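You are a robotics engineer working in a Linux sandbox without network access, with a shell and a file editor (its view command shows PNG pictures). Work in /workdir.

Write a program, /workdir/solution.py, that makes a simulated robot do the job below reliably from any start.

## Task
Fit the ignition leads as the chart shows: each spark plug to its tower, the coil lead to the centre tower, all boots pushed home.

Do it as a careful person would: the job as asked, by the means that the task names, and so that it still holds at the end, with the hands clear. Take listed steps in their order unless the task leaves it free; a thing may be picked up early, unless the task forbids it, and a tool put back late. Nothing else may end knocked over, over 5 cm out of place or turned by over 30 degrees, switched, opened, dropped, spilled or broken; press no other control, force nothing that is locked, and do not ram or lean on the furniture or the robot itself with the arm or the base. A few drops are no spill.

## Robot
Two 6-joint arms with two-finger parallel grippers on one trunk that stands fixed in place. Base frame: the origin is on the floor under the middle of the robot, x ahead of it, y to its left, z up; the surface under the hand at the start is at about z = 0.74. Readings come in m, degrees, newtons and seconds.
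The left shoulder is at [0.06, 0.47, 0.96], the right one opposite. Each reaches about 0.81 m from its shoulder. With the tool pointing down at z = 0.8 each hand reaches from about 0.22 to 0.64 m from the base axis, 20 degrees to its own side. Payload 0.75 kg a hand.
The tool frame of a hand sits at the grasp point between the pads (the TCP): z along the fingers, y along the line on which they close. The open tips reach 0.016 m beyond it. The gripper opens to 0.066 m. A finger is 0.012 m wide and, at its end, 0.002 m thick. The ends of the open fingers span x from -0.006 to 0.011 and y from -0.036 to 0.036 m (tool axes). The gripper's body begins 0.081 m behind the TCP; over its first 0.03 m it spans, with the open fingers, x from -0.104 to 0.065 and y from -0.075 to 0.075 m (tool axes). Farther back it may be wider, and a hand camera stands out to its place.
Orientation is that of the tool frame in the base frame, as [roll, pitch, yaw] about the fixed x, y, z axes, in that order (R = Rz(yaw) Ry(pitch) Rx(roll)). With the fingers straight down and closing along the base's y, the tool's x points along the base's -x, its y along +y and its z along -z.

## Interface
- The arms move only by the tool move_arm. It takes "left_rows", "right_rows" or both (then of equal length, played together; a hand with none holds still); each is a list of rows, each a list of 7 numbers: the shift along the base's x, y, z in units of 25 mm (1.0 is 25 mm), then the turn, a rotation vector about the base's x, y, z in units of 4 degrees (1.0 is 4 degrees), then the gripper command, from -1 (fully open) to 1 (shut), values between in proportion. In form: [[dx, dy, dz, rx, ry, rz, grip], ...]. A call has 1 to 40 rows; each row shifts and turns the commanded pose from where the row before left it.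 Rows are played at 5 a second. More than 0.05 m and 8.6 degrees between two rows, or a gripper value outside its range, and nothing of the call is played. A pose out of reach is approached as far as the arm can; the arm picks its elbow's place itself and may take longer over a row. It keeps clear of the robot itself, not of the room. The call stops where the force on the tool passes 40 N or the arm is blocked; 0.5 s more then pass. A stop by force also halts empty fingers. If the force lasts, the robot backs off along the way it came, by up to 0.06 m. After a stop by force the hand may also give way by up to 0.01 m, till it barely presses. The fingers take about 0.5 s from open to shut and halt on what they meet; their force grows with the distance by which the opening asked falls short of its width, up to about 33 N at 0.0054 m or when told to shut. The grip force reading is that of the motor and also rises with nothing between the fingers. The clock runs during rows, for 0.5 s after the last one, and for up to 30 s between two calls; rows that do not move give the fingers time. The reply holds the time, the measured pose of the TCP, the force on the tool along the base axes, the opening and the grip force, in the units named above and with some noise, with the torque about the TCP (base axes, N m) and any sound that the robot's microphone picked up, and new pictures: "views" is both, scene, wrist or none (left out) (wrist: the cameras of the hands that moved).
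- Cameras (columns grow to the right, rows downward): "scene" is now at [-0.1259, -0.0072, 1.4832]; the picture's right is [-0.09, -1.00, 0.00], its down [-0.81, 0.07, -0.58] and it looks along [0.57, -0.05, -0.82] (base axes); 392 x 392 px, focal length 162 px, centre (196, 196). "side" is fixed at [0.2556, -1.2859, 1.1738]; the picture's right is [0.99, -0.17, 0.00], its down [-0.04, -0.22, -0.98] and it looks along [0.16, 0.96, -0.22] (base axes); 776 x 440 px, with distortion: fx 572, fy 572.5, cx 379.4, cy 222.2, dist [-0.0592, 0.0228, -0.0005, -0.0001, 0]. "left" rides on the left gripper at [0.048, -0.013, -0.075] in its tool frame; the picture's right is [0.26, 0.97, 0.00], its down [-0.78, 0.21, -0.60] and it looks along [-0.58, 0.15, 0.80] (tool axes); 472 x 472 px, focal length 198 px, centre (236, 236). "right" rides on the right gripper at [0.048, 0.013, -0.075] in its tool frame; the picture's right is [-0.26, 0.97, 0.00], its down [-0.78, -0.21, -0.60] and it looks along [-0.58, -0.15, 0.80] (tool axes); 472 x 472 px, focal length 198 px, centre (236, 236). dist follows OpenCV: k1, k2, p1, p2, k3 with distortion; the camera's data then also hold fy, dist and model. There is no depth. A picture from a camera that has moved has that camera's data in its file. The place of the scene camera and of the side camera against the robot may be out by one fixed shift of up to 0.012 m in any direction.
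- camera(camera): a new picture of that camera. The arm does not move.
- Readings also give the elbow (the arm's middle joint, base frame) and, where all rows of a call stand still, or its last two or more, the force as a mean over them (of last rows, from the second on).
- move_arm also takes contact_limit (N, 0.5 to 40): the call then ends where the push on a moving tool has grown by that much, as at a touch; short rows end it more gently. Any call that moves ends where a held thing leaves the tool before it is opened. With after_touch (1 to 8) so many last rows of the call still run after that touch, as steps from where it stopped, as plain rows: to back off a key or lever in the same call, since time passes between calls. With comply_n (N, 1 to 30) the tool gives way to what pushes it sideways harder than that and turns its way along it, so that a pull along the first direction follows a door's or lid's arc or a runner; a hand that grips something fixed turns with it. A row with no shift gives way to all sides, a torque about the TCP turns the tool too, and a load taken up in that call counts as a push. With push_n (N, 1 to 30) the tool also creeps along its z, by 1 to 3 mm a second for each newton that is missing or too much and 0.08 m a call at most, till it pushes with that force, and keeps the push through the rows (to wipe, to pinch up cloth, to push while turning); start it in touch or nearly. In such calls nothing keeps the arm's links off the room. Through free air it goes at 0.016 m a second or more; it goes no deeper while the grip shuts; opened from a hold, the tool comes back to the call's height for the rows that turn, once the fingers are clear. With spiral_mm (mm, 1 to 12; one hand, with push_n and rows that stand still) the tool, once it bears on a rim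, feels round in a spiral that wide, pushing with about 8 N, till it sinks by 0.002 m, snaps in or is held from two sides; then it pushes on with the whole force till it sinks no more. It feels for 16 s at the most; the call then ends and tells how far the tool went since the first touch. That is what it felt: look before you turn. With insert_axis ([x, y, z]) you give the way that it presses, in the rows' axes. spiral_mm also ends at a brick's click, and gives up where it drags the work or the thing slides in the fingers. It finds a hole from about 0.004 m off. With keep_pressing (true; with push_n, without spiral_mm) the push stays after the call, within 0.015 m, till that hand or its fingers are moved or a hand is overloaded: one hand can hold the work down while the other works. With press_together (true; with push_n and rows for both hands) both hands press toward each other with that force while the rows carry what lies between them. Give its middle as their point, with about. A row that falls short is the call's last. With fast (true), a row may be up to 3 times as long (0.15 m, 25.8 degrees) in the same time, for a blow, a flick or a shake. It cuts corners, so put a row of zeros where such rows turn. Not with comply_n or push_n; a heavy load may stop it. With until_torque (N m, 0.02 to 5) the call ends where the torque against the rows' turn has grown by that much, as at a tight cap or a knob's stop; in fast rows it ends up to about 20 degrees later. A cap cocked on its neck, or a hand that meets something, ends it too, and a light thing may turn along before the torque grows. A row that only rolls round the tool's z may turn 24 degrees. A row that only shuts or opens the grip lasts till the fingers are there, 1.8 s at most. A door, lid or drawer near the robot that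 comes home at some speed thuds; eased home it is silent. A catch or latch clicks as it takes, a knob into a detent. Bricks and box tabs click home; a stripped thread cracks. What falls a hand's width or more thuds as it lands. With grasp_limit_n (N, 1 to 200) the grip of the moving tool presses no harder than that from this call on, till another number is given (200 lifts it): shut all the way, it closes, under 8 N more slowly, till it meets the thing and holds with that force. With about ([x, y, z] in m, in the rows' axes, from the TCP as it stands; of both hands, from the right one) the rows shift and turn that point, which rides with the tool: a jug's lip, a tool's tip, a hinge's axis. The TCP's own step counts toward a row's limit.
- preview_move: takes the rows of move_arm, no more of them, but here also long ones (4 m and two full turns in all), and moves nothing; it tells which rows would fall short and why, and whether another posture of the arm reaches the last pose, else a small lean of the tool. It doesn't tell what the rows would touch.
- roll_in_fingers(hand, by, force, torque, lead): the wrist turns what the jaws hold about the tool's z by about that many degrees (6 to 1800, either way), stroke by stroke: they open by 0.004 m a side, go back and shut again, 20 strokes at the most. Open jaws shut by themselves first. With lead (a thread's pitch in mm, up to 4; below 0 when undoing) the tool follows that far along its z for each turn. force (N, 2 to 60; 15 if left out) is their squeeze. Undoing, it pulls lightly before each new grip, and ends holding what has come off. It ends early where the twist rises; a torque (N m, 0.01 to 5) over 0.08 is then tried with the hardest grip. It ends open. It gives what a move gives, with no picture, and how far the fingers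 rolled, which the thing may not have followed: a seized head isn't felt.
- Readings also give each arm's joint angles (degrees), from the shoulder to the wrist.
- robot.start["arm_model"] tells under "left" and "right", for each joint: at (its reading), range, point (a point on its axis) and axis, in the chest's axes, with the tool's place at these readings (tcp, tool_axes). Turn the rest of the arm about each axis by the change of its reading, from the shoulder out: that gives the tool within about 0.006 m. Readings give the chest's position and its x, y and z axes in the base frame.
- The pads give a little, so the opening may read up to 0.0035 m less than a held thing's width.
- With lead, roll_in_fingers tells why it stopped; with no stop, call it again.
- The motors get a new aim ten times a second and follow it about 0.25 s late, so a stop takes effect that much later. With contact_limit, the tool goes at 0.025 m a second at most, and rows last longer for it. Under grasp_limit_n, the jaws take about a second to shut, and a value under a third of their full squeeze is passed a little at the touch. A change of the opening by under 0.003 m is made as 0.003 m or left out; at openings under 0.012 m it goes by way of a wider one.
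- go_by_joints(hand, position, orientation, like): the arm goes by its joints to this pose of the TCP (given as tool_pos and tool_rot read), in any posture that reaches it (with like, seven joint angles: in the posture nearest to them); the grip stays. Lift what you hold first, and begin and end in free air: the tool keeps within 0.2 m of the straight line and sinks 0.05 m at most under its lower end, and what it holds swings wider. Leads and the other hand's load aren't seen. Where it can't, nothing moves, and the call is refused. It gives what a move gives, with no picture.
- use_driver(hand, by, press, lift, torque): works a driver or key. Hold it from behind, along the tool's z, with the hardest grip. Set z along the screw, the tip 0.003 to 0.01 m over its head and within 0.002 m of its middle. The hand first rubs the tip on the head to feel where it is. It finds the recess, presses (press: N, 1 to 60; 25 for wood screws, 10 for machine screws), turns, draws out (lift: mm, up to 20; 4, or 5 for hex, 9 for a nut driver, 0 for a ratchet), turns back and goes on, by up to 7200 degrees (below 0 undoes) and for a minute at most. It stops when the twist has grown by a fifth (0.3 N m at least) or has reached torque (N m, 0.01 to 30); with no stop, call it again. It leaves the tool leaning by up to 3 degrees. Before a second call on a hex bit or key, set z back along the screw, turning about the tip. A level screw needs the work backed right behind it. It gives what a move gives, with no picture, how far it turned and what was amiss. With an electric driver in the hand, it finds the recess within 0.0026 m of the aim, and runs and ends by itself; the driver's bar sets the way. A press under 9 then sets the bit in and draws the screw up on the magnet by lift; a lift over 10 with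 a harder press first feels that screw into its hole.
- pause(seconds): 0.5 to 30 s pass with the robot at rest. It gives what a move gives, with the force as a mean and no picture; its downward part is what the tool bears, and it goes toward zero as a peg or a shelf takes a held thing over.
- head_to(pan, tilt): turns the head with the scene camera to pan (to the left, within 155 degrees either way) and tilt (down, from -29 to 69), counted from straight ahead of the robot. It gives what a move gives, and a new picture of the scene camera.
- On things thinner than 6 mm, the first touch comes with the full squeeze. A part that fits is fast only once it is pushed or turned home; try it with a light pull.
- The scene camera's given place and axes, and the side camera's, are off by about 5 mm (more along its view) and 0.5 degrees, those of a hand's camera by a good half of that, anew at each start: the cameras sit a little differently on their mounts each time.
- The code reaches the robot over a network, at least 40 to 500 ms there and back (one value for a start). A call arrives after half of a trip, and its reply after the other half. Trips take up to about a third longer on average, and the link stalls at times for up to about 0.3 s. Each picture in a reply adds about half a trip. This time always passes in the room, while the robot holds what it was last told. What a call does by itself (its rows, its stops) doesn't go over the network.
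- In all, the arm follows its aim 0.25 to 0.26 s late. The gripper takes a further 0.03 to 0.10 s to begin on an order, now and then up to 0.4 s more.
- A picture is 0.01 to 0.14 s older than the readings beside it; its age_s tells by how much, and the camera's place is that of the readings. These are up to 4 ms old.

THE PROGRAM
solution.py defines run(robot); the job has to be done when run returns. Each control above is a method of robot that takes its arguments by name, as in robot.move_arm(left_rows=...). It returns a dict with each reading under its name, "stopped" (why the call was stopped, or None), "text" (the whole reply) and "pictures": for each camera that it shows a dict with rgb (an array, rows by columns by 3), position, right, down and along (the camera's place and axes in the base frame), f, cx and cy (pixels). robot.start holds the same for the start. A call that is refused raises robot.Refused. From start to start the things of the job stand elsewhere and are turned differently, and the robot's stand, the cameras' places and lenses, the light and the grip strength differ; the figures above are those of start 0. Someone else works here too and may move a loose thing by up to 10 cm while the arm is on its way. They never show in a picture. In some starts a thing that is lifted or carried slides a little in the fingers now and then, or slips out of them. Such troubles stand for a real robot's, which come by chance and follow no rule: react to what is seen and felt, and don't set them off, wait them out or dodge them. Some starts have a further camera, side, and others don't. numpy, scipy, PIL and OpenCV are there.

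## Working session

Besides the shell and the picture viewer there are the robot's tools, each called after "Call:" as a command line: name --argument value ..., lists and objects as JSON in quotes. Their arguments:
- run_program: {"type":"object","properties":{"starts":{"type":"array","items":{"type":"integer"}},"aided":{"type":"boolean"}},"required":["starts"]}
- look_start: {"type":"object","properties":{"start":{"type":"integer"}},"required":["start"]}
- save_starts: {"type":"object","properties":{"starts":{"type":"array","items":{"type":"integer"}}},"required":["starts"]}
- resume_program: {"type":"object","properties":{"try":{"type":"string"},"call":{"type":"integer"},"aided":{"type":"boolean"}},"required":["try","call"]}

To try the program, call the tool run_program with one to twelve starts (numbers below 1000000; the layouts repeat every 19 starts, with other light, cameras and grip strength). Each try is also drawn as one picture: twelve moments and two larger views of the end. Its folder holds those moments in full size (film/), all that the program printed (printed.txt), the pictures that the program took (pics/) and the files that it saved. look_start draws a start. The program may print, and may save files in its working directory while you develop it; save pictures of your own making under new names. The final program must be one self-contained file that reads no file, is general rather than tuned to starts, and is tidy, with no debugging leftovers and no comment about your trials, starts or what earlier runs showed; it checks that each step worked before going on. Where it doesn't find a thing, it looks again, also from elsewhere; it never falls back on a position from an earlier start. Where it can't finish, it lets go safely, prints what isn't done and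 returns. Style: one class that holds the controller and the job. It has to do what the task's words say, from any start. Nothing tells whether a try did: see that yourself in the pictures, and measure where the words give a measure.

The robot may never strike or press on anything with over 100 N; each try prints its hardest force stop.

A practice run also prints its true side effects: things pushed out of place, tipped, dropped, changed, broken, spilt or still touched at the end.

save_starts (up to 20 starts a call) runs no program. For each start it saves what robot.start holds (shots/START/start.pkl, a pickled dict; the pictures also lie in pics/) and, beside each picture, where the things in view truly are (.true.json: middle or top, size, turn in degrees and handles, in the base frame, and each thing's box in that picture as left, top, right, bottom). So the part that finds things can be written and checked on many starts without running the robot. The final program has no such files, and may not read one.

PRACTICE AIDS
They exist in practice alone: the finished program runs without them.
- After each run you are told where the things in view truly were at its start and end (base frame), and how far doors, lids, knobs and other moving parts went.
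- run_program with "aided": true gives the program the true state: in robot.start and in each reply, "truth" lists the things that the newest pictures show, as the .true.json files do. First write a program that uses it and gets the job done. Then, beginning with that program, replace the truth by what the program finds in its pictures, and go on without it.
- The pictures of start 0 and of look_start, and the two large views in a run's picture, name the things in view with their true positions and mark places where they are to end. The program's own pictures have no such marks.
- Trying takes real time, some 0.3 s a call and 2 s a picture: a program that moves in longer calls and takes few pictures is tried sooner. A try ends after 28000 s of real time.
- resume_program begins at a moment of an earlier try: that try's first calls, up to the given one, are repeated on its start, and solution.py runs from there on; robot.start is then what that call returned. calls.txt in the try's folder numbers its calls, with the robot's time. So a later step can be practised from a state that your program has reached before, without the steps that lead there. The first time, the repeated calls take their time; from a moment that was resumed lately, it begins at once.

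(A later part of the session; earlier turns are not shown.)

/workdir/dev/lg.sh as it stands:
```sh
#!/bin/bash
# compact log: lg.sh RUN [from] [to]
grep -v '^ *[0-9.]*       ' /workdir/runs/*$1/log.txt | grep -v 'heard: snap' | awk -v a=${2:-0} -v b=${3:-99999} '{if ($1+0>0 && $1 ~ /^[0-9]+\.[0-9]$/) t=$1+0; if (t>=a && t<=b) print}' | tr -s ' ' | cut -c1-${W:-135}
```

```bash
cd /workdir; cat src/a_head.py src/g_plan.py
```

```text
"""Fits the ignition leads of a bench engine: plugs to towers as its chart shows, the coil lead to the centre."""
from contextlib import suppress
from heapq import heappop, heappush
from itertools import combinations, islice, product
from types import SimpleNamespace as Record

import cv2
import numpy as np
from numpy.linalg import norm
from scipy import ndimage
from scipy.optimize import least_squares, linear_sum_assignment
from scipy.spatial import cKDTree
from scipy.spatial.transform import Rotation

HANDS = ("left", "right")
SIDE = {"left": 1.0, "right": -1.0}
OTHER = {"left": "right", "right": "left"}
X, Y, Z = np.eye(3)
BATCH = 32768  # points that are worked on at a time

# The robot. Lengths are in metres and angles in degrees, but joint values are in radians.
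JOINTS = [0, 1, 3, 4, 5, 6]
JOINT_PLAY = np.radians([0.12, 1.1, 0.45, 0.12, 0.25, 0.12])  # half the band in which friction holds a joint
JOINT_STIFFNESS = np.degrees([3.0, 4.0, 4.2, 0.9, 2.9, 0.9])  # N m a radian
FULL_OPENING, WRIST_REACH = 0.066, 0.585
PAD = np.array([0.003, 0, 0.01])  # where the pads bear on a boot, in the tool's frame
POINTING_DOWN = np.diag([-1.0, 1.0, -1.0])
# Sections of a finger, as (z, least x, greatest x, inner y, outer y), with y counted from its pad.
FINGER = np.array([(17, -3, 8, 0, 2), (-5, -11, 13, 0, 10), (-40, -25, 21, 1, 25), (-55, -30, 25, 3, 38),
                   (-78, -30, 19, 3, 42)]) / 1000
# Boxes, as least and greatest x, y and z in millimetres: the gripper's rail, two cameras and wrist, and the stand.
GRIPPER = [(-28, 18, -75, 75, -102, -75), (15, 65, -26, 26, -97, -72), (-112, -25, -23, 23, -142, -93),
           (-32, 32, -32, 32, -215, -100)]
STAND = (-300, 170, -620, 620, 780, 835)

# The parts.
TOWER_RING = 0.033
PLUG_PITCH, PLUG_RISE, CHART_LEAN = 0.09, 25, 30
# Round parts as (depth behind the tip or mouth, radius).
SHAPES = {"black": np.array([(0, 9), (44, 9), (56, 4.5)]) / 1000,
          "red": np.array([(0, 10.5), (28.5, 10.5), (40.5, 4.5)]) / 1000,
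          "plug": np.array([(6, 3.7), (10, 5.25), (29, 5.25)]) / 1000,
          "coil": np.array([(0, 14), (25, 14), (30, 5)]) / 1000,
          "cable": np.array([(0, 3.5)]) / 1000}
# The head's plate, block and cover, from the bench under the middle of the plug tips.
HEAD = [(33, 160, -207, 207, 0, 7), (49, 141, -181, 181, 0, 86), (56, 134, -173, 173, 86, 132)]
# The plates of distributor and coil and the distributor's bracket, from the bench under the centre tower's tip.
PLATES = [(42, 137, -51, 51, 0, 7), (48, 130, -190, -100, 0, 7), (55, 120, -25, 25, 0, 60)]
LEAD_LENGTH, COIL_LEAD_LENGTH, CABLE_RADIUS = 0.495, 0.29, 0.0035

# The job.
HAND_FOR = {"black": "left", "red": "right"}
GRASP_DEPTH = {"black": 0.03, "red": 0.025, "cable": 0.0}  # behind the mouth
HOME_DEPTH = {"black": 0.031, "red": 0.016}  # of the mouth past the tip of its plug or tower
HOVER, TRAVEL_HEIGHT = 0.045, 0.29
LEASH = 0.43  # how far a held boot may be from the seated one of its lead
MOST_PUSH = 30  # newtons
PUSH_ROLLS = range(-45, 76, 5)
MOST_ROUNDS, MOST_TRIES = 40, 12  # of looking and acting: in all, and for one lead
AIMS = np.array([(0, 0), (0, 3), (0, -3), (3, 0), (-3, 0), (0, 6), (0, -6)]) / 1000  # tried in turn, as (left, up)
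MOST_DOUBT = 40.0  # the cost of a cable's course at which its ends are no longer taken to be of one lead
FAIR_COST, MOST_COST = 4.0, 9.0  # of a grasp or a push that is good enough, and that is still worth trying
TOWER_ORDER = (1, -1), (-1, -1), (1, 1), (0, 0), (-1, 1)  # as (left, up): no boot then bars the way to a later one


def mirrored(*stations):
    return [(station, np.multiply(station, [1, -1, 1, -1, 1, -1])) for station in stations]


# Where the hands look from. The tour is varied enough to calibrate the arms; the overview keeps above fitted leads.
TOUR = mirrored((0.33, 0.17, 0.30, -15, 5, 0), (0.38, 0.14, 0.24, -15, -12, -8), (0.33, 0.14, 0.20, -10, 15, -10),
                (0.32, 0.20, 0.21, 35, 10, 0), (0.37, 0.30, 0.19, 20, -10, 10), (0.42, 0.36, 0.22, -15, -12, 0),
                (0.40, 0.38, 0.20, -65, 10, 0), (0.30, 0.30, 0.22, -30, 15, 0))
CLOSE_UP = [((0.43, 0.22, 0.19, -20, -15, 0), (0.45, -0.28, 0.19, 35, 0, 0)),
            ((0.38, 0.18, 0.12, 0, 10, -10), (0.45, -0.22, 0.18, 0, 10, 0)),
            ((0.37, 0.05, 0.13, -10, 12, -20), (0.48, -0.22, 0.20, 0, -10, 15)),
            ((0.42, 0.07, 0.19, -30, -5, -15), (0.44, -0.19, 0.19, -25, 5, 0))]
CHART_VIEWS = [((0.40, 0.10, 0.22, -40, 12, 0), (0.44, -0.30, 0.20, -12, 14, 0)),
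               ((0.42, 0.12, 0.22, -25, 15, 0), (0.45, -0.27, 0.20, 0, 14, 0)),
               ((0.40, 0.16, 0.22, -15, 20, 0), (0.44, -0.14, 0.20, 5, 14, 0))]
OVERVIEW = mirrored((0.28, 0.33, 0.29, -15, 0, 0), (0.38, 0.35, 0.29, -15, -28, 0), (0.36, 0.14, 0.29, -10, -28, -8),
                    (0.27, 0.14, 0.29, -10, 0, -8), (0.215, 0.13, 0.17, -15, 30, 0), (0.23, 0.31, 0.17, -25, 28, 0))


# ---------------------------------------------------------------------------------------------- planning

def heading_of(direction):
    return np.degrees(np.arctan2(direction[1], direction[0]))


def wrapped(degrees):
    return (degrees + 180) % 360 - 180


def backed(pose, distance):
    return pose[0] - distance * pose[1][:, 2], pose[1]


def raised(pose, height):
    """The pose, brought up to a height unless it is above it."""
    return np.r_[pose[0][:2], max(pose[0][2], height)], pose[1]


def in_tool(part, pose):
    """A part in the frame of a tool whose pads have shut on it, and so have set it straight between them."""
    tip, axis = (part.tip - pose[0]) @ pose[1], part.axis @ pose[1]
    return part_at(part.kind, tip * [1, 0, 1], axis * [1, 0, 1])


def in_room(held, pose):
    return part_at(held.kind, pose[0] + pose[1] @ held.tip, pose[1] @ held.axis)


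def tool_for(held, tip, axis, roll=0.0):
    """The pose of the tool that gives a held part a place and an axis, rolled about this axis from upright."""
    across = Y * -np.sign(held.axis[0])
    R = turn(axis, roll) @ frame_along(axis) @ np.array([held.axis, across, np.cross(held.axis, across)])
    return tip - R @ held.tip, R


def obstacle(points, thickness, weight):
    """Rows of x, y, z, the radius of what is there, and how much it matters to touch it."""
    return np.column_stack([points, np.full(len(points), thickness), np.full(len(points), weight)])


def gripper_gap(points, opening):
    """How far points in the tool's frame are from the gripper, or from the space in which its fingers shut."""
    x, y, z = points.T
    least_x, most_x, _, outer_y = (np.interp(-z, -FINGER[:, 0], side) for side in FINGER.T[1:])
    beyond = np.array([np.maximum(least_x - x, x - most_x), np.abs(y) - opening / 2 - outer_y,
                       np.maximum(FINGER[-1, 0] - z, z - FINGER[0, 0])])
    fingers = norm(np.maximum(beyond, 0), axis=0) + np.minimum(beyond.max(0), 0)
    return np.minimum(fingers, clearance(map(box, GRIPPER), points))


def crowding(pose, opening, obstacles):
    """The cost of the gripper's worst brush with an obstacle."""
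    local = (obstacles[:, :3] - pose[0]) @ pose[1]
    near = (np.abs(local - [-0.025, 0, -0.1]) < [0.11, 0.095, 0.135]).all(1)
    gaps = gripper_gap(local[near], opening) - obstacles[near, 3]
    return (obstacles[near, 4] * np.clip(1 - gaps / 0.006, 0, 3) ** 2).max(initial=0)


def posture(arm, pose):
    """The joint angles with the elbow up that give a pose, or None where the arm cannot take it at ease."""
    toward = heading_of(pose[0] - arm.points[0])
    twist = wrapped(toward - heading_of(np.cross(pose[1][:, 1], Z)))
    q = inverse(arm, pose, np.radians([-arm.side * toward, 40, 60, 0, 80, -arm.side * twist]))
    return q if q is not None and norm(forward(arm, q)[3][4] - arm.points[1]) < WRIST_REACH else None


def within_reach(arm, pose):
    """The pose, drawn toward the shoulder as far as the arm needs."""
    for share in np.arange(0, 0.4, 0.03):
        drawn = pose[0] + share * (arm.points[1] - pose[0]) * [1, 1, 0], pose[1]
        if posture(arm, drawn) is not None:
            return drawn
    return pose


def by_cost(arm, options, obstacles):
    """Of options with a cost, poses and an opening, those that the arm can take, the cheapest first.

    An option costs more where the gripper is crowded, and for each time that the arm has failed with one like it.
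    """
    options = list(options)
    queue = sorted((option.cost, 0, k) for k, option in enumerate(options))
    while queue and queue[0][0] < MOST_COST:
        cost, known, k = heappop(queue)
        option, poses = options[k], options[k].poses
        if known < len(poses):
            failures = sum(norm(poses[0][0] - place) < 0.012 and norm(poses[0][1] - R) < 0.2 for place, R in arm.failed)
            cost = max(cost, option.cost + failures + crowding(poses[known], option.opening, obstacles))
            heappush(queue, (cost, known + 1, k))
        elif all(posture(arm, pose) is not None for pose in poses[::2] + poses[-1:]):
            option.cost = cost
            yield option


def cost_of(option):
    return option.cost if option else MOST_COST + 2


def way_out(rig, pose, front):
    """Poses from a grasp back along the fingers, then toward the robot as far as front, and up."""
    place, R = backed(pose, HOVER)
    clear = raised((np.r_[min(place[0], front), place[1:]], R), rig.head[2] + 0.07)
    return [pose, backed(pose, HOVER / 2), (place, R), ((place + clear[0]) / 2, R)] + [
        raised(clear, height) for height in np.linspace(clear[0][2], rig.head[2] + 0.2, 4)]


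def grasp_pose(rig, part, grasp):
    """The tool's pose for a grasp of a part, as deep as the bench allows, and how far the tips reach past its axis."""
    R, point = grasp.orientation, part.tip - GRASP_DEPTH[part.kind] * part.axis
    tips = np.array([(x - 0.003, side * (grasp.opening / 2 + 0.002), 0) for x in FINGER[0, 1:3] for side in (1, -1)])
    room = clearance([rig.bench], point + tips @ R.T).min() + (0.001 if part.kind == "cable" else -0.001)
    bite = min(0.008, room / max(-R[2, 2], 0.3))
    return (point - R @ [0.003, 0, FINGER[0, 0] - bite], R), bite


def grasps_of(rig, arm, part, slant_costs, skews, outward, front, rolls=(0, -8, 8, -16, 16)):
    """The ways to take a part: with the fingers at a slant to its axis, skewed across it and rolled about it.

    The wrist must be able to turn it outward by the short way.
    """
    toward, off = heading_of(part.tip - arm.points[0]), wrapped(heading_of(part.axis) - heading_of(outward))
    spares = {0.013: 0.0} if part.kind == "cable" else {0.013: 0.0, 0.007: 0.5}
    for slant, skew, roll, spare in product(slant_costs, skews, rolls, spares):
        askew, twist = np.radians(abs((skew + 90) % 180 - 90)), toward - wrapped(heading_of(outward) + skew)
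        grasp = Record(part=part, orientation=frame_along(part.axis) @ leaning(skew, 90 - slant, roll),
                       opening=(2 * radius(part) + 0.012 * np.sin(askew)) / np.cos(askew) + spare)
        pose, bite = grasp_pose(rig, part, grasp)
        cost = (slant_costs[slant] + spares[spare] + 2.5 * askew + 0.7 * (abs(skew) > 90) + abs(roll) / 30
                + 1.5 * ramp(bite, 0.007, 0.002))
        if bite > 0.002 and abs(twist - off) < 168 and abs(twist) < (175 if abs(skew) < 15 else 160):
            yield Record(**vars(grasp), cost=cost, poses=way_out(rig, pose, front))


def held_at(kind, slant):
    """A boot in the tool's frame, as it is held with the fingers at a slant to its axis."""
    axis = turn(Y, -slant) @ Z
    return part_at(kind, [0.003, 0, FINGER[0, 0] - 0.007] + GRASP_DEPTH[kind] * axis, axis)


def pushing_pose(held, socket, depth, roll):
    """The tool's pose when the held boot's mouth is a depth past the tip of a plug or tower."""
    return tool_for(held, socket.tip - depth * socket.axis, -socket.axis, roll)


def through(socket, boot):
    """The socket, shifted sideways into the middle of that length of a boot which is on it."""
    inside = boot.tip - (socket.tip - boot.tip) @ socket.axis / 2 * boot.axis
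    return part_at(socket.kind, inside + (socket.tip - inside) @ socket.axis * socket.axis, socket.axis)


def pushes_of(held, socket):
    """The ways to push a held boot home: with the gripper rolled to either side about it."""
    for roll in PUSH_ROLLS:
        home, wait = (pushing_pose(held, socket, depth, roll) for depth in (HOME_DEPTH[held.kind], -0.025))
        yield Record(roll=roll, cost=abs(roll) / 100, opening=2 * radius(held) + 0.002,
                     poses=[home, backed(home, HOVER / 2), backed(home, HOVER), wait, raised(wait, wait[0][2] + 0.05)])


def from_coil(lead):
    return any(end.kind == "coil" for end in lead.ends.values())


def outward(lead, kind):
    """The way that a loose boot should point: from there it is turned to its socket with no twist in the cable."""
    return unit(Y - X) if from_coil(lead) else Y * SIDE[HAND_FOR[kind]]


def is_begun(lead):
    return any(end.fixed for end in lead.ends.values())


def is_fitted(lead):
    return all(end.fixed for end in lead.ends.values())


def is_done(job):
    return all(kind in job.boots and job.boots[kind].home for kind in job.sockets)


def seated_on(socket, kind, depth, home):
    """A boot that is on a plug or tower by a depth."""
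    boot = part_at(kind, socket.tip - depth * socket.axis, -socket.axis, fixed=True)
    boot.home = home
    return boot


def lead_obstacles(lead):
    """A lead as obstacles. The cable of one that is fitted stands clear of the bench, and gives way."""
    cable = np.vstack([lead.course, (lead.course[1:] + lead.course[:-1]) / 2])
    return np.vstack([obstacle(cable, CABLE_RADIUS, 0.15 if is_fitted(lead) else 2)]
                     + [obstacle(core(end), radius(end), 6 if end.fixed else 3) for end in lead.ends.values()])


def free_spots(rig, boot, way, across, above, below):
    """Places before the rig for a boot that points a way, with their costs, the best first.

    They are near a given y, clear of other leads, and not across those that lie above.
    """
    now, y, z, leftward = middle(boot), across - rig.head[1], radius(boot), 0.1 if boot.kind == "black" else 0.046
    spots = box_points((rig.edge + 0.025, y - 0.045, z), (-0.068, y + leftward, z + 0.001), 0.005)
    spots = rig.head + spots.reshape(-1, 3) @ rig.frame.T
    costs = 6 * np.abs(spots[:, 0] - now[0]) + 15 * np.abs(spots[:, 1] - across)
    for lead, crossing_cost in [(lead, 2) for lead in above] + [(lead, 0.2) for lead in below]:
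        others, points = lead_obstacles(lead), spine(lead)
        offsets = np.abs(spots[:, None] - others[:, :3]) - [0, 0.025, 0]
        gaps = norm(np.maximum(offsets, 0), axis=-1) - others[:, 3] - radius(boot)
        costs += (others[:, 4] * ramp(gaps, 0.016, 0) ** 2).max(1)
        ys, xs = points[np.argsort(points[:, 1])].T[1::-1]
        behind = spots[:, 0] > np.interp(spots[:, 1], ys, xs)
        costs += crossing_cost * (behind != (now[0] > np.interp(now[1], ys, xs)))
    order = np.argsort(costs)
    return [Record(boot=part_at(boot.kind, spots[k] + SHAPES[boot.kind][1, 0] / 2 * way, way), cost=costs[k])
            for k in order[first_in_cells(spots[order], 0.025, 12)]]


def drags_with(rig, grasp, boot, goal):
    """The ways of a hand to lay a boot at a goal, with a grasp of it or its cable: rising at once, or as it goes."""
    behind = norm(grasp.part.tip - boot.tip)
    height, start = rig.head[2] + 0.045 + behind / 3, backed(grasp.poses[0], 0.015)
    end = raised(tool_for(in_tool(grasp.part, grasp.poses[0]), goal.tip - behind * goal.axis, goal.axis), height)
    across = np.array([end[0][0], start[0][1], max(start[0][2], height)]), between(start, end, 0.5)[1]
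    for cost, first in (0, raised(start, height)), (0.5, between(start, across, 0.25)):
        legs = (start, first), (first, across), (across, end)
        yield Record(grasp=grasp, cost=grasp.cost + cost, opening=2 * radius(grasp.part),
                     poses=[between(*leg, share) for leg in legs for share in (1 / 3, 2 / 3, 1)])
```

```bash
cd /workdir; cat src/m_motion.py; cat dev/dbg.py; cat dev/x4.py; cat dev/x6.py
```

```text
class Setback(Exception):
    """A step did not work as it should."""


class Stopped(Setback):
    """A move ended at a touch."""


class LeadFitter:
    """The controller of both arms, and the job."""

    def __init__(self, robot):
        self.robot = robot
        self.reading = robot.start
        self.arms = {hand: self.make_arm(hand) for hand in HANDS}
        self.table = 0.74
        self.rig, self.jobs, self.leads = None, [], []
        self.anchor = None  # where the cable leaves the seated end of the lead in hand
        self.last_laid = np.zeros(3)  # where a boot was last laid down
        self.care = 1.0  # how much a brush with an obstacle counts; less where there is no other way
        self.snapped = False
        self.setbacks = 0

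    # ------------------------------------------------------------------------------------------- moving

    def make_arm(self, hand):
        model, chest = self.reading["arm_model"][hand], np.array(self.reading["chest position"])
        arm = Record(
            axes=unit(np.array(model["axis"])[JOINTS]), points=np.array(model["point"])[JOINTS] + chest,
            rest=np.radians(model["at"])[JOINTS], ranges=np.radians(np.array(model["range"])[JOINTS] + [2, -2]),
            tool=(np.array(model["tcp"]) + chest, Rotation.from_matrix(np.transpose(model["tool_axes"])).as_matrix()),
            side=SIDE[hand], errors=np.zeros(12), white=np.float32(128), grip=-1.0, way=np.zeros(6),
            held=None, way_out=[], way_back=[], failed=[])
        arm.limits, arm.q = arm.ranges, self.read_joints(hand, arm)
        arm.command = forward(arm, arm.q)[:2]
        return arm

    def read_joints(self, hand, arm):
        """The joint readings, sharpened by the finer reading of the tool's place."""
        q = np.radians(self.reading[hand + "_joint angles"])[JOINTS]
        place, _, jacobian, _ = forward(arm, q)
        linear = jacobian[:3]
        gain = linear.T @ np.linalg.inv(linear @ linear.T + 0.02 * np.eye(3))
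        return q + gain @ (self.reading[hand + "_tool_pos"] - place)

    def note(self, reply):
        self.reading = reply
        self.snapped |= "snap" in reply["text"]
        for hand, arm in self.arms.items():
            arm.q = self.read_joints(hand, arm)
        return reply

    def pose(self, hand):
        """The tool's true place and orientation."""
        arm = self.arms[hand]
        return forward(arm, arm.q + arm.errors[:6])[:2]

    def opening(self, hand):
        return self.reading[hand + "_opening"]

    def solve(self, hand, pose, near=None):
        """The joint readings at which the tool truly has a pose, or None."""
        arm = self.arms[hand]
        q = inverse(arm, pose, (arm.q if near is None else near) + arm.errors[:6])
        return None if q is None else q - arm.errors[:6]

    def joint_path(self, hand, poses, step):
        """Joint readings along straight lines through poses, row by row."""
        last, q, path = self.pose(hand), self.arms[hand].q, []
        for pose in poses:
            span = max(norm(pose[0] - last[0]) / step, norm(spin_between(last[1], pose[1])) / np.radians(6))
            count = max(1, int(np.ceil(span)))
            for k in range(1, count + 1):
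                q = self.solve(hand, between(last, pose, k / count), q)
                if q is None:
                    raise Setback(f"the {hand} hand cannot reach {np.round(pose[0], 2)}")
                path.append(q)
            last = pose
        return path

    def play(self, commands, **options):
        """Sends joint commands, a list for each hand that moves, as rows."""
        rows = {hand: [] for hand in commands}
        for k in range(max(map(len, commands.values()))):
            ends = {hand: forward(self.arms[hand], qs[min(k, len(qs) - 1)])[:2] for hand, qs in commands.items()}
            steps = {hand: row_between(self.arms[hand].command, end) for hand, end in ends.items()}
            parts = int(max(norm(step.reshape(2, 3), axis=1).max() for step in steps.values()) / 1.98) + 1
            for hand, step in steps.items():
                rows[hand] += [[*(step / parts).tolist(), self.arms[hand].grip]] * parts
                self.arms[hand].command = ends[hand]
        for first in range(0, max(map(len, rows.values())), 40):
            reply = self.robot.move_arm(**{hand + "_rows": rows[hand][first:first + 40] for hand in rows}, **options)
            self.note(reply)
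            if reply["stopped"] or "out of reach" in reply["text"]:
                for arm in map(self.arms.get, rows):
                    arm.command, arm.way = forward(arm, arm.q)[:2], np.zeros(6)
                raise Stopped(reply["stopped"] or "a hand fell short of its aim")

    def follow(self, paths, learn=True, **options):
        """Runs along joint paths, with each command leading its joint by the friction that holds it back.

        Where it learns, the next move makes up for what the hands have missed.
        """
        commands = {}
        for hand, path in paths.items():
            arm, last, commands[hand] = self.arms[hand], self.arms[hand].q, []
            for q in path:
                moved = np.abs(q - last) > np.radians(0.04)
                arm.way = np.where(moved, np.sign(q - last), arm.way)
                last = np.where(moved, q, last)
                commands[hand].append(q + arm.way * JOINT_PLAY)
        self.play(commands, **options)
        for arm in map(self.arms.get, paths if learn else ()):
            arm.command = forward(arm, arm.q + arm.way * JOINT_PLAY)[:2]

    def move(self, step=0.03, learn=True, gently=False, **routes):
        """Takes each named hand through its list of true poses; gently, only as far as a touch."""
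        paths = {hand: self.joint_path(hand, poses, step) for hand, poses in routes.items()}
        self.follow(paths, learn, **({"contact_limit": 16} if gently else {}))

    def settle(self, hand, pose, gently=False):
        """Moves a hand to a pose nearby, and makes up for what it misses unless it bears on something."""
        for _ in range(3):
            self.move(step=0.01, gently=gently, **{hand: [pose]})
            if norm(self.pose(hand)[0] - pose[0]) < 0.0015 or -pose[1][:, 2] @ self.reading[hand + "_force"] > 16:
                return

    def lean(self, hand, pose, force=np.zeros(3)):
        """Commands a pose, and on top of it the give of the joints under a push with a force."""
        arm = self.arms[hand]
        give = forward(arm, arm.q)[2][:3].T @ force / JOINT_STIFFNESS
        self.play({hand: [self.joint_path(hand, [pose], 0.03)[-1] + arm.way * JOINT_PLAY + give]})

    def route(self, hand, poses):
        """The way of a hand out from where it is, across over everything, and through a list of true poses."""
        arm = self.arms[hand]
        leaving = arm.way_out or [self.pose(hand)]
        start, end = (within_reach(arm, raised(pose, self.table + TRAVEL_HEIGHT)) for pose in (leaving[-1], poses[0]))
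        postures = [q for pose in (start, end) for q in [posture(arm, pose)] if q is not None] or [arm.q]
        halfway = (start[0] + end[0]) / 2, forward(arm, np.mean(postures, 0))[1]
        return [*(within_reach(arm, pose) for pose in (*leaving, start, halfway, end)), *poses]

    def can_travel(self, hand, poses):
        """Tells whether a hand can take the route to a list of true poses, clear of the robot itself."""
        arm = self.arms[hand]
        try:
            path = self.joint_path(hand, self.route(hand, poses), 0.04)
        except Setback:
            return False
        stops = [arm.command] + [forward(arm, q)[:2] for q in path[::-(len(path) // 40 + 1)][::-1]]
        rows = [[*row_between(start, end).tolist(), arm.grip] for start, end in zip(stops, stops[1:])]
        return "would fall short" not in self.robot.preview_move(**{hand + "_rows": rows})["text"]

    def travel(self, **ends):
        """Takes each named hand along the route to its list of true poses."""
        routes = {hand: self.route(hand, poses) for hand, poses in ends.items()}
        for hand in routes:
            self.arms[hand].way_out = []
        self.move(step=0.04, **routes)

    def withdraw(self, *hands):
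        """Takes the named hands up and to their own sides, clear of the work."""
        self.travel(**{hand: [self.station(0.28, 0.33 * SIDE[hand], TRAVEL_HEIGHT, -15 * SIDE[hand], 0)]
                       for hand in hands})

    def station(self, x, y, height, *lean):
        """The pose of a hand at a height over the bench, with a heading, a tilt and a roll."""
        return np.array([x, y, self.table + height]), leaning(*lean)

    def set_fingers(self, **openings):
        """Opens each named hand to a width; zero shuts it with the whole force."""
        for hand, width in openings.items():
            self.arms[hand].grip = float(np.clip(1 - 2 * width / FULL_OPENING, -1, 1))
        self.stand_still(openings, rows=2)

    def stand_still(self, hands, rows=1, **options):
        still = {hand + "_rows": [[0.0] * 6 + [self.arms[hand].grip]] * rows for hand in hands}
        self.note(self.robot.move_arm(**still, **options))

    # ------------------------------------------------------------------------------------------ looking

    def look(self, *hands):
        """Pictures from the cameras of the named hands at rest, with their true poses."""
        self.stand_still(hands, views="wrist")
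        views = []
        for hand in hands:
            picture = self.reading["pictures"][hand]
            axes = Rotation.from_matrix(np.column_stack([picture["right"], picture["down"], picture["along"]]))
            views.append(Record(hand=hand, q=self.arms[hand].q, opening=self.opening(hand), rgb=picture["rgb"],
                                f=picture["f"], centre=np.array([picture["cx"], picture["cy"]]) - 0.5, features=None,
                                postures={name: arm.q for name, arm in self.arms.items()},
                                read_place=np.array(picture["position"]), read_axes=axes.as_matrix()))
            self.place_view(views[-1])
        return views

    def place_view(self, view):
        arm = self.arms[view.hand]
        view.place, view.axes = camera_pose(arm, view, arm.errors)
        view.tool = forward(arm, view.q + arm.errors[:6])[:2]
        solids = {hand: arm_solids(own, view.postures[hand] + own.errors[:6]) for hand, own in self.arms.items()}
        view.free = clear_of_fingers(view) * clear_of(view, solids[OTHER[view.hand]] + solids[view.hand][:1])
        view.evidence = {}
        view.colour = view.rgb.astype(np.float32) / arm.white

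    def calibrate(self, views):
        """Finds the errors of joint readings and camera mounts that make the views agree, and the bench's height."""
        for view in views:
            view.features = view.features or find_features(view)
        spread = np.tile(np.r_[[0.05] * 6, [0.003] * 3, [0.005] * 3], 2)
        errors = np.concatenate([self.arms[hand].errors for hand in HANDS])
        for tolerance, scales in ((12, (12, 4, 1.5)), (0.8, (0.4,)))[int(errors.any()):]:
            pairs = [(i, j, *match_features(views[i], views[j], tolerance))
                     for i, j in combinations(range(len(views)), 2)]
            pairs = [pair for pair in pairs if len(pair[2]) >= 8]
            if len(pairs) < len(views):
                raise Setback("the pictures have too little in common to calibrate the arms")
            first, second = (np.concatenate([np.full(len(pair[2]), pair[k]) for pair in pairs]) for k in (0, 1))
            lines_a, lines_b = (np.concatenate([pair[k] for pair in pairs]) for k in (2, 3))

            def matched_rays(trial):
                poses = [camera_pose(self.arms[v.hand], v, trial.reshape(2, 12)[HANDS.index(v.hand)]) for v in views]
                places, axes = map(np.array, zip(*poses))
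                return (places[first], np.einsum("nij,nj->ni", axes[first], lines_a),
                        places[second], np.einsum("nij,nj->ni", axes[second], lines_b))

            def misses(trial, scale):
                start_a, along_a, start_b, along_b = matched_rays(trial)
                pixels = epipolar_errors(start_b - start_a, along_a, along_b) * views[0].f
                return np.r_[np.sign(pixels) * np.sqrt(np.log1p((pixels / scale) ** 2)), trial / spread]

            for scale in scales:
                errors = least_squares(misses, errors, x_scale=spread, args=(scale,), max_nfev=12, ftol=1e-5).x
            for arm, own in zip(self.arms.values(), errors.reshape(2, 12)):
                arm.errors, arm.limits = own, np.clip(arm.ranges + own[:6, None], arm.ranges[:, :1], arm.ranges[:, 1:])
            for view in views:
                self.place_view(view)
        start_a, along_a, start_b, along_b = matched_rays(errors)
        points, apart, reach = meeting_points(start_a, along_a, start_b, along_b)
        sure = (apart < 0.0006) & (reach > 0.05) & (reach < 0.45) & ((along_a * along_b).sum(1) < 0.97)
        heights = points[sure & (np.abs(points[:, 2] - self.table) < 0.03), 2]
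        for width in (0.01, 0.003, 0.0015, 0.001, 0.001, 0.001):
            self.table = np.average(heights, weights=np.exp(-0.5 * ((heights - self.table) / width) ** 2) + 1e-12)
        return points[sure]

    def balance_colours(self, views):
        """Takes the bench top as each camera's neutral grey."""
        bench = box_points((0.29, -0.45, self.table), (0.46, 0.45, self.table + 0.005), 0.01)
        for hand, arm in self.arms.items():
            shades = [sample(view.rgb, pixels)[sample(view.free, pixels) > 0.99]
                      for view in views if view.hand == hand for pixels in [project(view, bench)]]
            arm.white = np.median(np.concatenate(shades), 0).astype(np.float32)
        for view in views:
            self.place_view(view)

    def look_from(self, stations):
        """Pictures from both hands at stations, which are shifted sideways after each setback."""
        views, shift = [], (0, 0.02, -0.02)[self.setbacks % 3]
        for pair in stations:
            self.move(step=0.04, **{hand: [self.station(x, y + shift, *rest)]
                                    for hand, (x, y, *rest) in zip(HANDS, pair)})
            views += self.look(*HANDS)
        return views


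import pickle, time, traceback, builtins
np.set_printoptions(precision=4, suppress=True, linewidth=170)
_out = None
def log(*a):
    global _out
    if _out is None: _out = open('log.txt', 'w')
    builtins.print(*a, file=_out, flush=True)
def mm(v): return '[' + ' '.join(f'{x*1000:.1f}' for x in np.ravel(v)) + ']'
def cm(v): return '[' + ' '.join(f'{x*1000:.0f}' for x in np.ravel(v)) + ']'
_last = None
def print(*a):
    global _last
    log('PRINT', *a)
    if a != _last: builtins.print(*[str(x)[:70] for x in a])
    _last = a
def bdesc(b): return f"{b.kind[0]}{cm(middle(b) if b.kind != 'cable' else b.tip)}h{heading_of(b.axis):.0f}e{np.degrees(np.arcsin(b.axis[2])):.0f}" + ('F' if b.fixed else 'GUESS' if b.guessed else f"s{getattr(b, 'sureness', 0):.2f}")
class Dbg(LeadFitter):
    def __init__(s, robot):
        s.shots = []; s.data = dict(stocks=[], moves=[], films=[]); s.tag = ''; s.verbose = False
        super().__init__(robot)
    def L(s, *a): log(f"{s.reading['t']:6.1f}", *a)
    def note(s, r):
        super().note(r)
        t = r.get('text', '')
        extra = [l for l in t.split('\n') if not any(l.startswith(k) for k in ('stops so far', 't:', 'left_', 'right_', 'left joints', 'right joints', 'chest', 'head pan', 'truth', 'picture', 'Picture'))]
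        if any(extra) or r.get('stopped'): s.L('   [reply]', r.get('stopped'), [e[:160] for e in extra if e])
        return r
    def look(s, *hands):
        V = super().look(*hands)
        for v in V:
            v.n = len(s.shots); v.t = s.reading.get('t'); v.truth = s.reading.get('truth'); v.tag = s.tag; v.held = s.arms[v.hand].held
            with open('shots.bin', 'ab') as f: f.write(np.ascontiguousarray(v.rgb).tobytes())
            s.shots.append({k: getattr(v, k) for k in 'hand postures q opening f centre read_place read_axes place axes tool n t truth tag held'.split()})
        return V
    def follow(s, paths, *a, **k):
        super().follow(paths, *a, **k)
        for h in paths:
            arm = s.arms[h]; g = forward(arm, paths[h][-1] + arm.errors[:6])[:2]; p, R = s.pose(h)
            s.data['moves'].append((s.reading['t'], h, s.tag, arm.q.copy(), arm.command, s.reading[h + '_force'], s.reading[h + '_moment'], s.opening(h), arm.way.copy()))
            if s.verbose: s.L('     ', s.tag, h[0], 'at', cm(p), 'err', mm(p - g[0]), np.degrees(spin_between(g[1], R)).round(1), 'F', np.round(s.reading[h + '_force']), 'op', s.opening(h))
    def film(s, tag):
        s.data['films'].append((s.reading['t'], tag, s.robot.camera(camera='scene')['pictures']['scene']['rgb']))
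    def staged(name, verbose=False):
        def f(s, *a, **k):
            old = s.tag, s.verbose; s.tag, s.verbose = name, verbose
            try: return getattr(LeadFitter, name)(s, *a, **k)
            finally: s.tag, s.verbose = old
        return f
    for _n in ('survey', 'travel'): locals()[_n] = staged(_n)
    for _n in ('lift_plug_lead', 'lift_coil_lead', 'release', 'put_down'): locals()[_n] = staged(_n, True)
    def take_stock(s, *a, **k):
        t = time.process_time(); Dbg.staged('take_stock')(s, *a, **k)
        s.L('STOCK', len(s.data['stocks']), f'cpu {time.process_time()-t:.0f}s views', len(s.shots) - 12, '-', len(s.shots) - 1)
        for l in s.leads:
            if not is_fitted(l): log('        ', f'{l.doubt:3.0f}', *map(bdesc, l.ends.values()))
        s.data['stocks'].append((list(range(len(s.shots) - 12, len(s.shots))), [dict(course=l.course, doubt=l.doubt, ends={k: vars(e) for k, e in l.ends.items()}) for l in s.leads]))
    def pick(s, grasps):
        for h, g in grasps.items():
            R = g.poses[0][1]; s.L('PICK', h, bdesc(g.part), f'cost {g.cost:.1f} slant {angle(R[:,2], g.part.axis):.0f} head {heading_of(np.cross(R[:,1],Z)):.0f} roll {np.degrees(np.arcsin(R[2,1])):.0f} front {g.poses[-1][0][0]:.3f}')
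        try: Dbg.staged('pick', True)(s, grasps)
        finally:
            for h in grasps:
                H = s.arms[h].held
                if H: s.L('   held', h, mm(H.tip - GRASP_DEPTH[H.kind] * H.axis), f'slant {angle(H.axis, Z):.0f}', s.opening(h))
            s.tag = 'picked'; s.look(*grasps)
    def lay_handy(s, *a): return Dbg.staged('lay_handy', True)(s, *a)
    def plan_spot(s, lead, kind, socket):
        t = time.process_time(); p = super().plan_spot(lead, kind, socket); s.L('   spot', cm(middle(p.boot)), f'{p.cost:.1f}+{p.grasp_cost:.1f} {time.process_time()-t:.0f}s'); return p
    def fit(s, job, *a):
        s.L('FIT', job.name); Dbg.staged('fit', True)(s, job, *a)
    def can_travel(s, hand, poses):
        ok = super().can_travel(hand, poses)
        if not ok: s.L('      cannot travel', hand, cm(poses[-1][0]))
        return ok
    def plan_drag(s, lead, kind, goal):
        t = time.process_time(); g = super().plan_drag(lead, kind, goal); s.L('   DRAG?', g and f'{g.grasp.cost:.1f} {g.cost:.1f} {bdesc(g.grasp.part)}', f'{time.process_time()-t:.0f}s'); return g
    def push_home(s, job, lead, kind):
        s.L('PUSH', kind); s.film('push')
        try: Dbg.staged('push_home', True)(s, job, lead, kind)
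        finally: s.tag = 'pushed'; s.look(HAND_FOR[kind])
    def lean(s, hand, pose, force=np.zeros(3)):
        try: super().lean(hand, pose, force)
        finally:
            so = s.socket; fr = frame_along(-so.axis); b = s.held_part(hand)
            f = f'{norm(force):.0f}'
            if norm(force) > 5 and not (s.forces and s.forces[-1].endswith(':' + f)) and not (s.snapped and s.forces and s.forces[-1] == '!'): s.forces.append(f'{(b.tip - so.tip) @ fr[:, 0] * 1000:.0f}:{f}')
            if s.snapped and '!' not in s.forces: s.forces.append('!')
            s.L('      lean', f'{norm(force):.0f}N', 'mouth', mm((b.tip - so.tip) @ fr), 'F', (np.array(s.reading[hand + '_force']) @ fr).round(0), 'op', s.opening(hand))
    def press(s, hand, socket, aim, roll):
        s.socket = socket; H = s.arms[hand].held; d0 = s.depth(hand, socket); s.forces = []
        r = super().press(hand, socket, aim, roll)
        s.L('   PRESS', hand, f'from {d0*1000:.0f} to {s.depth(hand, socket)*1000:.1f} on', r, 'snapped', s.snapped, ' '.join(s.forces)); return r
    def sight(s, hand, widely=False):
        H = s.arms[hand].held; tag = s.tag; s.tag = 'sight' + 'W' * widely
        super().sight(hand, widely); s.tag = tag; N = s.arms[hand].held
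        T = [b for b in s.reading.get('truth') or [] if 'boot' in b['name']]; b = s.held_part(hand); c = b.tip - SHAPES[b.kind][-1, 0] / 2 * b.axis
        if T:
            B = min(T, key=lambda t: norm(t['centre'] - c)); tr = f"true {cm((B['centre'] - c) @ frame_along(b.axis))} tilt {B['tilt'] - angle(b.axis, -Z):.0f}"
        s.L('   SIGHT' if widely else '      sight', hand[0], mm((N.tip - GRASP_DEPTH[N.kind] * N.axis)[::2]), f'slant {angle(N.axis, Z):.0f} moved', mm(((N.tip - H.tip) @ frame_along(H.axis))[::2]), f"f{getattr(N, 'found', 0):.2f}" + 'OLD' * (N is H), tr if T else '')
    def tug(s):
        a = norm(s.span())
        try: super().tug()
        finally: s.L('   TUG', f'{a*1000:.0f} -> {norm(s.span())*1000:.0f}', *(np.round(s.reading[h + '_force']) for h in HANDS))
    def plan_grasp(s, lead, kind, socket):
        g = super().plan_grasp(lead, kind, socket); s.L('   plan', bdesc(lead.ends[kind]), g and f'{g.cost:.1f}'); return g
    def dump(s):
        pickle.dump(dict(views=s.shots, arms={h: vars(a) for h, a in s.arms.items()}, table=s.table, data=s.data,
                         rig=getattr(s, 'rig', None), jobs=getattr(s, 'jobs', None), start={k: v for k, v in s.robot.start.items() if k != 'pictures'}), open('dump.pkl', 'wb'))
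def run(robot):
    s = Dbg(robot)
    try: experiment(s)
    except Exception: log(traceback.format_exc()); builtins.print(traceback.format_exc()[-400:])
    finally:
        import resource; log('maxrss', resource.getrusage(resource.RUSAGE_SELF).ru_maxrss >> 10); s.dump()
def restore(robot, run):
    D = pickle.load(open(f'/workdir/runs/{run}/dump.pkl', 'rb')); t = robot.start['t'] + 0.05
    s = Dbg.__new__(Dbg); s.shots = []; s.data = dict(stocks=[], moves=[], films=[]); s.tag = ''; s.verbose = False
    now = robot.start; robot_start = D['start']
    class R0: start = robot_start
    LeadFitter.__init__(s, R0); s.robot = robot; s.reading = now; s.table = D['table']; s.rig = D['rig']; s.jobs = D['jobs']; s.forces = []
    s.rig.post = np.r_[s.jobs[3].sockets['red'].tip[:2], s.table]
    for h, arm in s.arms.items():
        for k in ('errors', 'white', 'limits'): setattr(arm, k, D['arms'][h][k])
        arm.q = s.read_joints(h, arm)
        m = [m for m in D['data']['moves'] if m[1] == h and m[0] <= t][-1]; arm.command, arm.way = m[4], m[8]
        v = [v for v in D['views'] if v['hand'] == h and v['t'] <= t][-1]
        arm.held = v['held'] if s.opening(h) < 0.021 else None
        arm.grip = 1.0 if arm.held else 1 - 2 * s.opening(h) / FULL_OPENING
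    s.D = D
    return s
def true_boot(s, hand, socket):
    v = s.look(hand)[0]; fr = frame_along(-socket.axis)
    B = min((b for b in v.truth if 'boot' in b['name']), key=lambda b: norm(b['centre'] - socket.tip))
    out = f"true {mm((B['centre'] - socket.tip) @ fr)} yaw {B['yaw']} tilt {B['tilt']}"
    H = s.arms[hand].held
    if H:
        N = refit_held([v], v.tool, H); out += f" slip {mm([(N.tip - H.tip) @ H.axis])} slant {angle(N.axis, Z):.1f} f{N.found:.2f}"
    s.L('          ', out)
def experiment(s):
    s.run()
def run(robot):
    s = restore(robot, '021_start106')
    try:
        hand = 'left'; so = s.socket = s.jobs[2].sockets['black']; arm = s.arms[hand]; arm.command = forward(arm, arm.q)[:2]
        s.leads = []; s.snapped = True
        R = s.pose(hand)[1]; roll = min(PUSH_ROLLS, key=lambda r: norm(spin_between(pushing_pose(arm.held, so, 0.03, r)[1], R)))
        s.L('roll', roll); true_boot(s, hand, so)
        arm.way = np.zeros(6); s.lean(hand, s.pose(hand)); true_boot(s, hand, so)
        s.sight(hand)
        for force, dr in ((9, 0), (12, 0), (15, 0), (15, 6), (15, -6), (15, 0), (18, 6), (18, -6), (18, 0), (21, 0)):
            aim = through(so, s.held_part(hand))
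            try: s.lean(hand, pushing_pose(arm.held, aim, s.depth(hand, so) + 0.002, roll + dr), -force * so.axis)
            except Stopped: pass
            s.L('dr', dr); true_boot(s, hand, so)
        arm.way = np.zeros(6); s.lean(hand, s.pose(hand)); true_boot(s, hand, so)
        s.set_fingers(left=0.024); true_boot(s, hand, so)
    except Exception: log(traceback.format_exc())
```

```bash
cd /workdir; W=200 dev/lg.sh 021_start71 270 400 | head -120
```

```text
 273.1 PUSH black
 274.1 SIGHT l [-2.4 14.5] slant 64 moved [13.5 -5.6] f0.51 
 298.6 PRESS left from -6 to 36.3 on True snapped False 35:6 35:9 36:12
 304.7 PRESS left from 37 to 37.4 on False snapped False 
 314.1 PUSH red
 315.1 SIGHT r [-1.0 10.3] slant 76 moved [2.2 -0.3] f0.71 
 338.4 PRESS right from -5 to 17.9 on True snapped True 13:6 14:9 17:12 !
 363.9 STOCK 2 cpu 13s views 92 - 103
 363.9 plan b[461 128 814]h1e-25F 0.0
 363.9 FIT the lead of plug 2
 363.9 PICK left b[461 128 814]h1e-25F cost 0.0 slant 55 head 1 roll 0 front 0.448
 391.8 held left [2.5 0.0 8.3] slant 55 0.0167
 397.2 PUSH black
 398.2 SIGHT l [8.2 4.5] slant 56 moved [-6.9 -0.5] f0.55 
```

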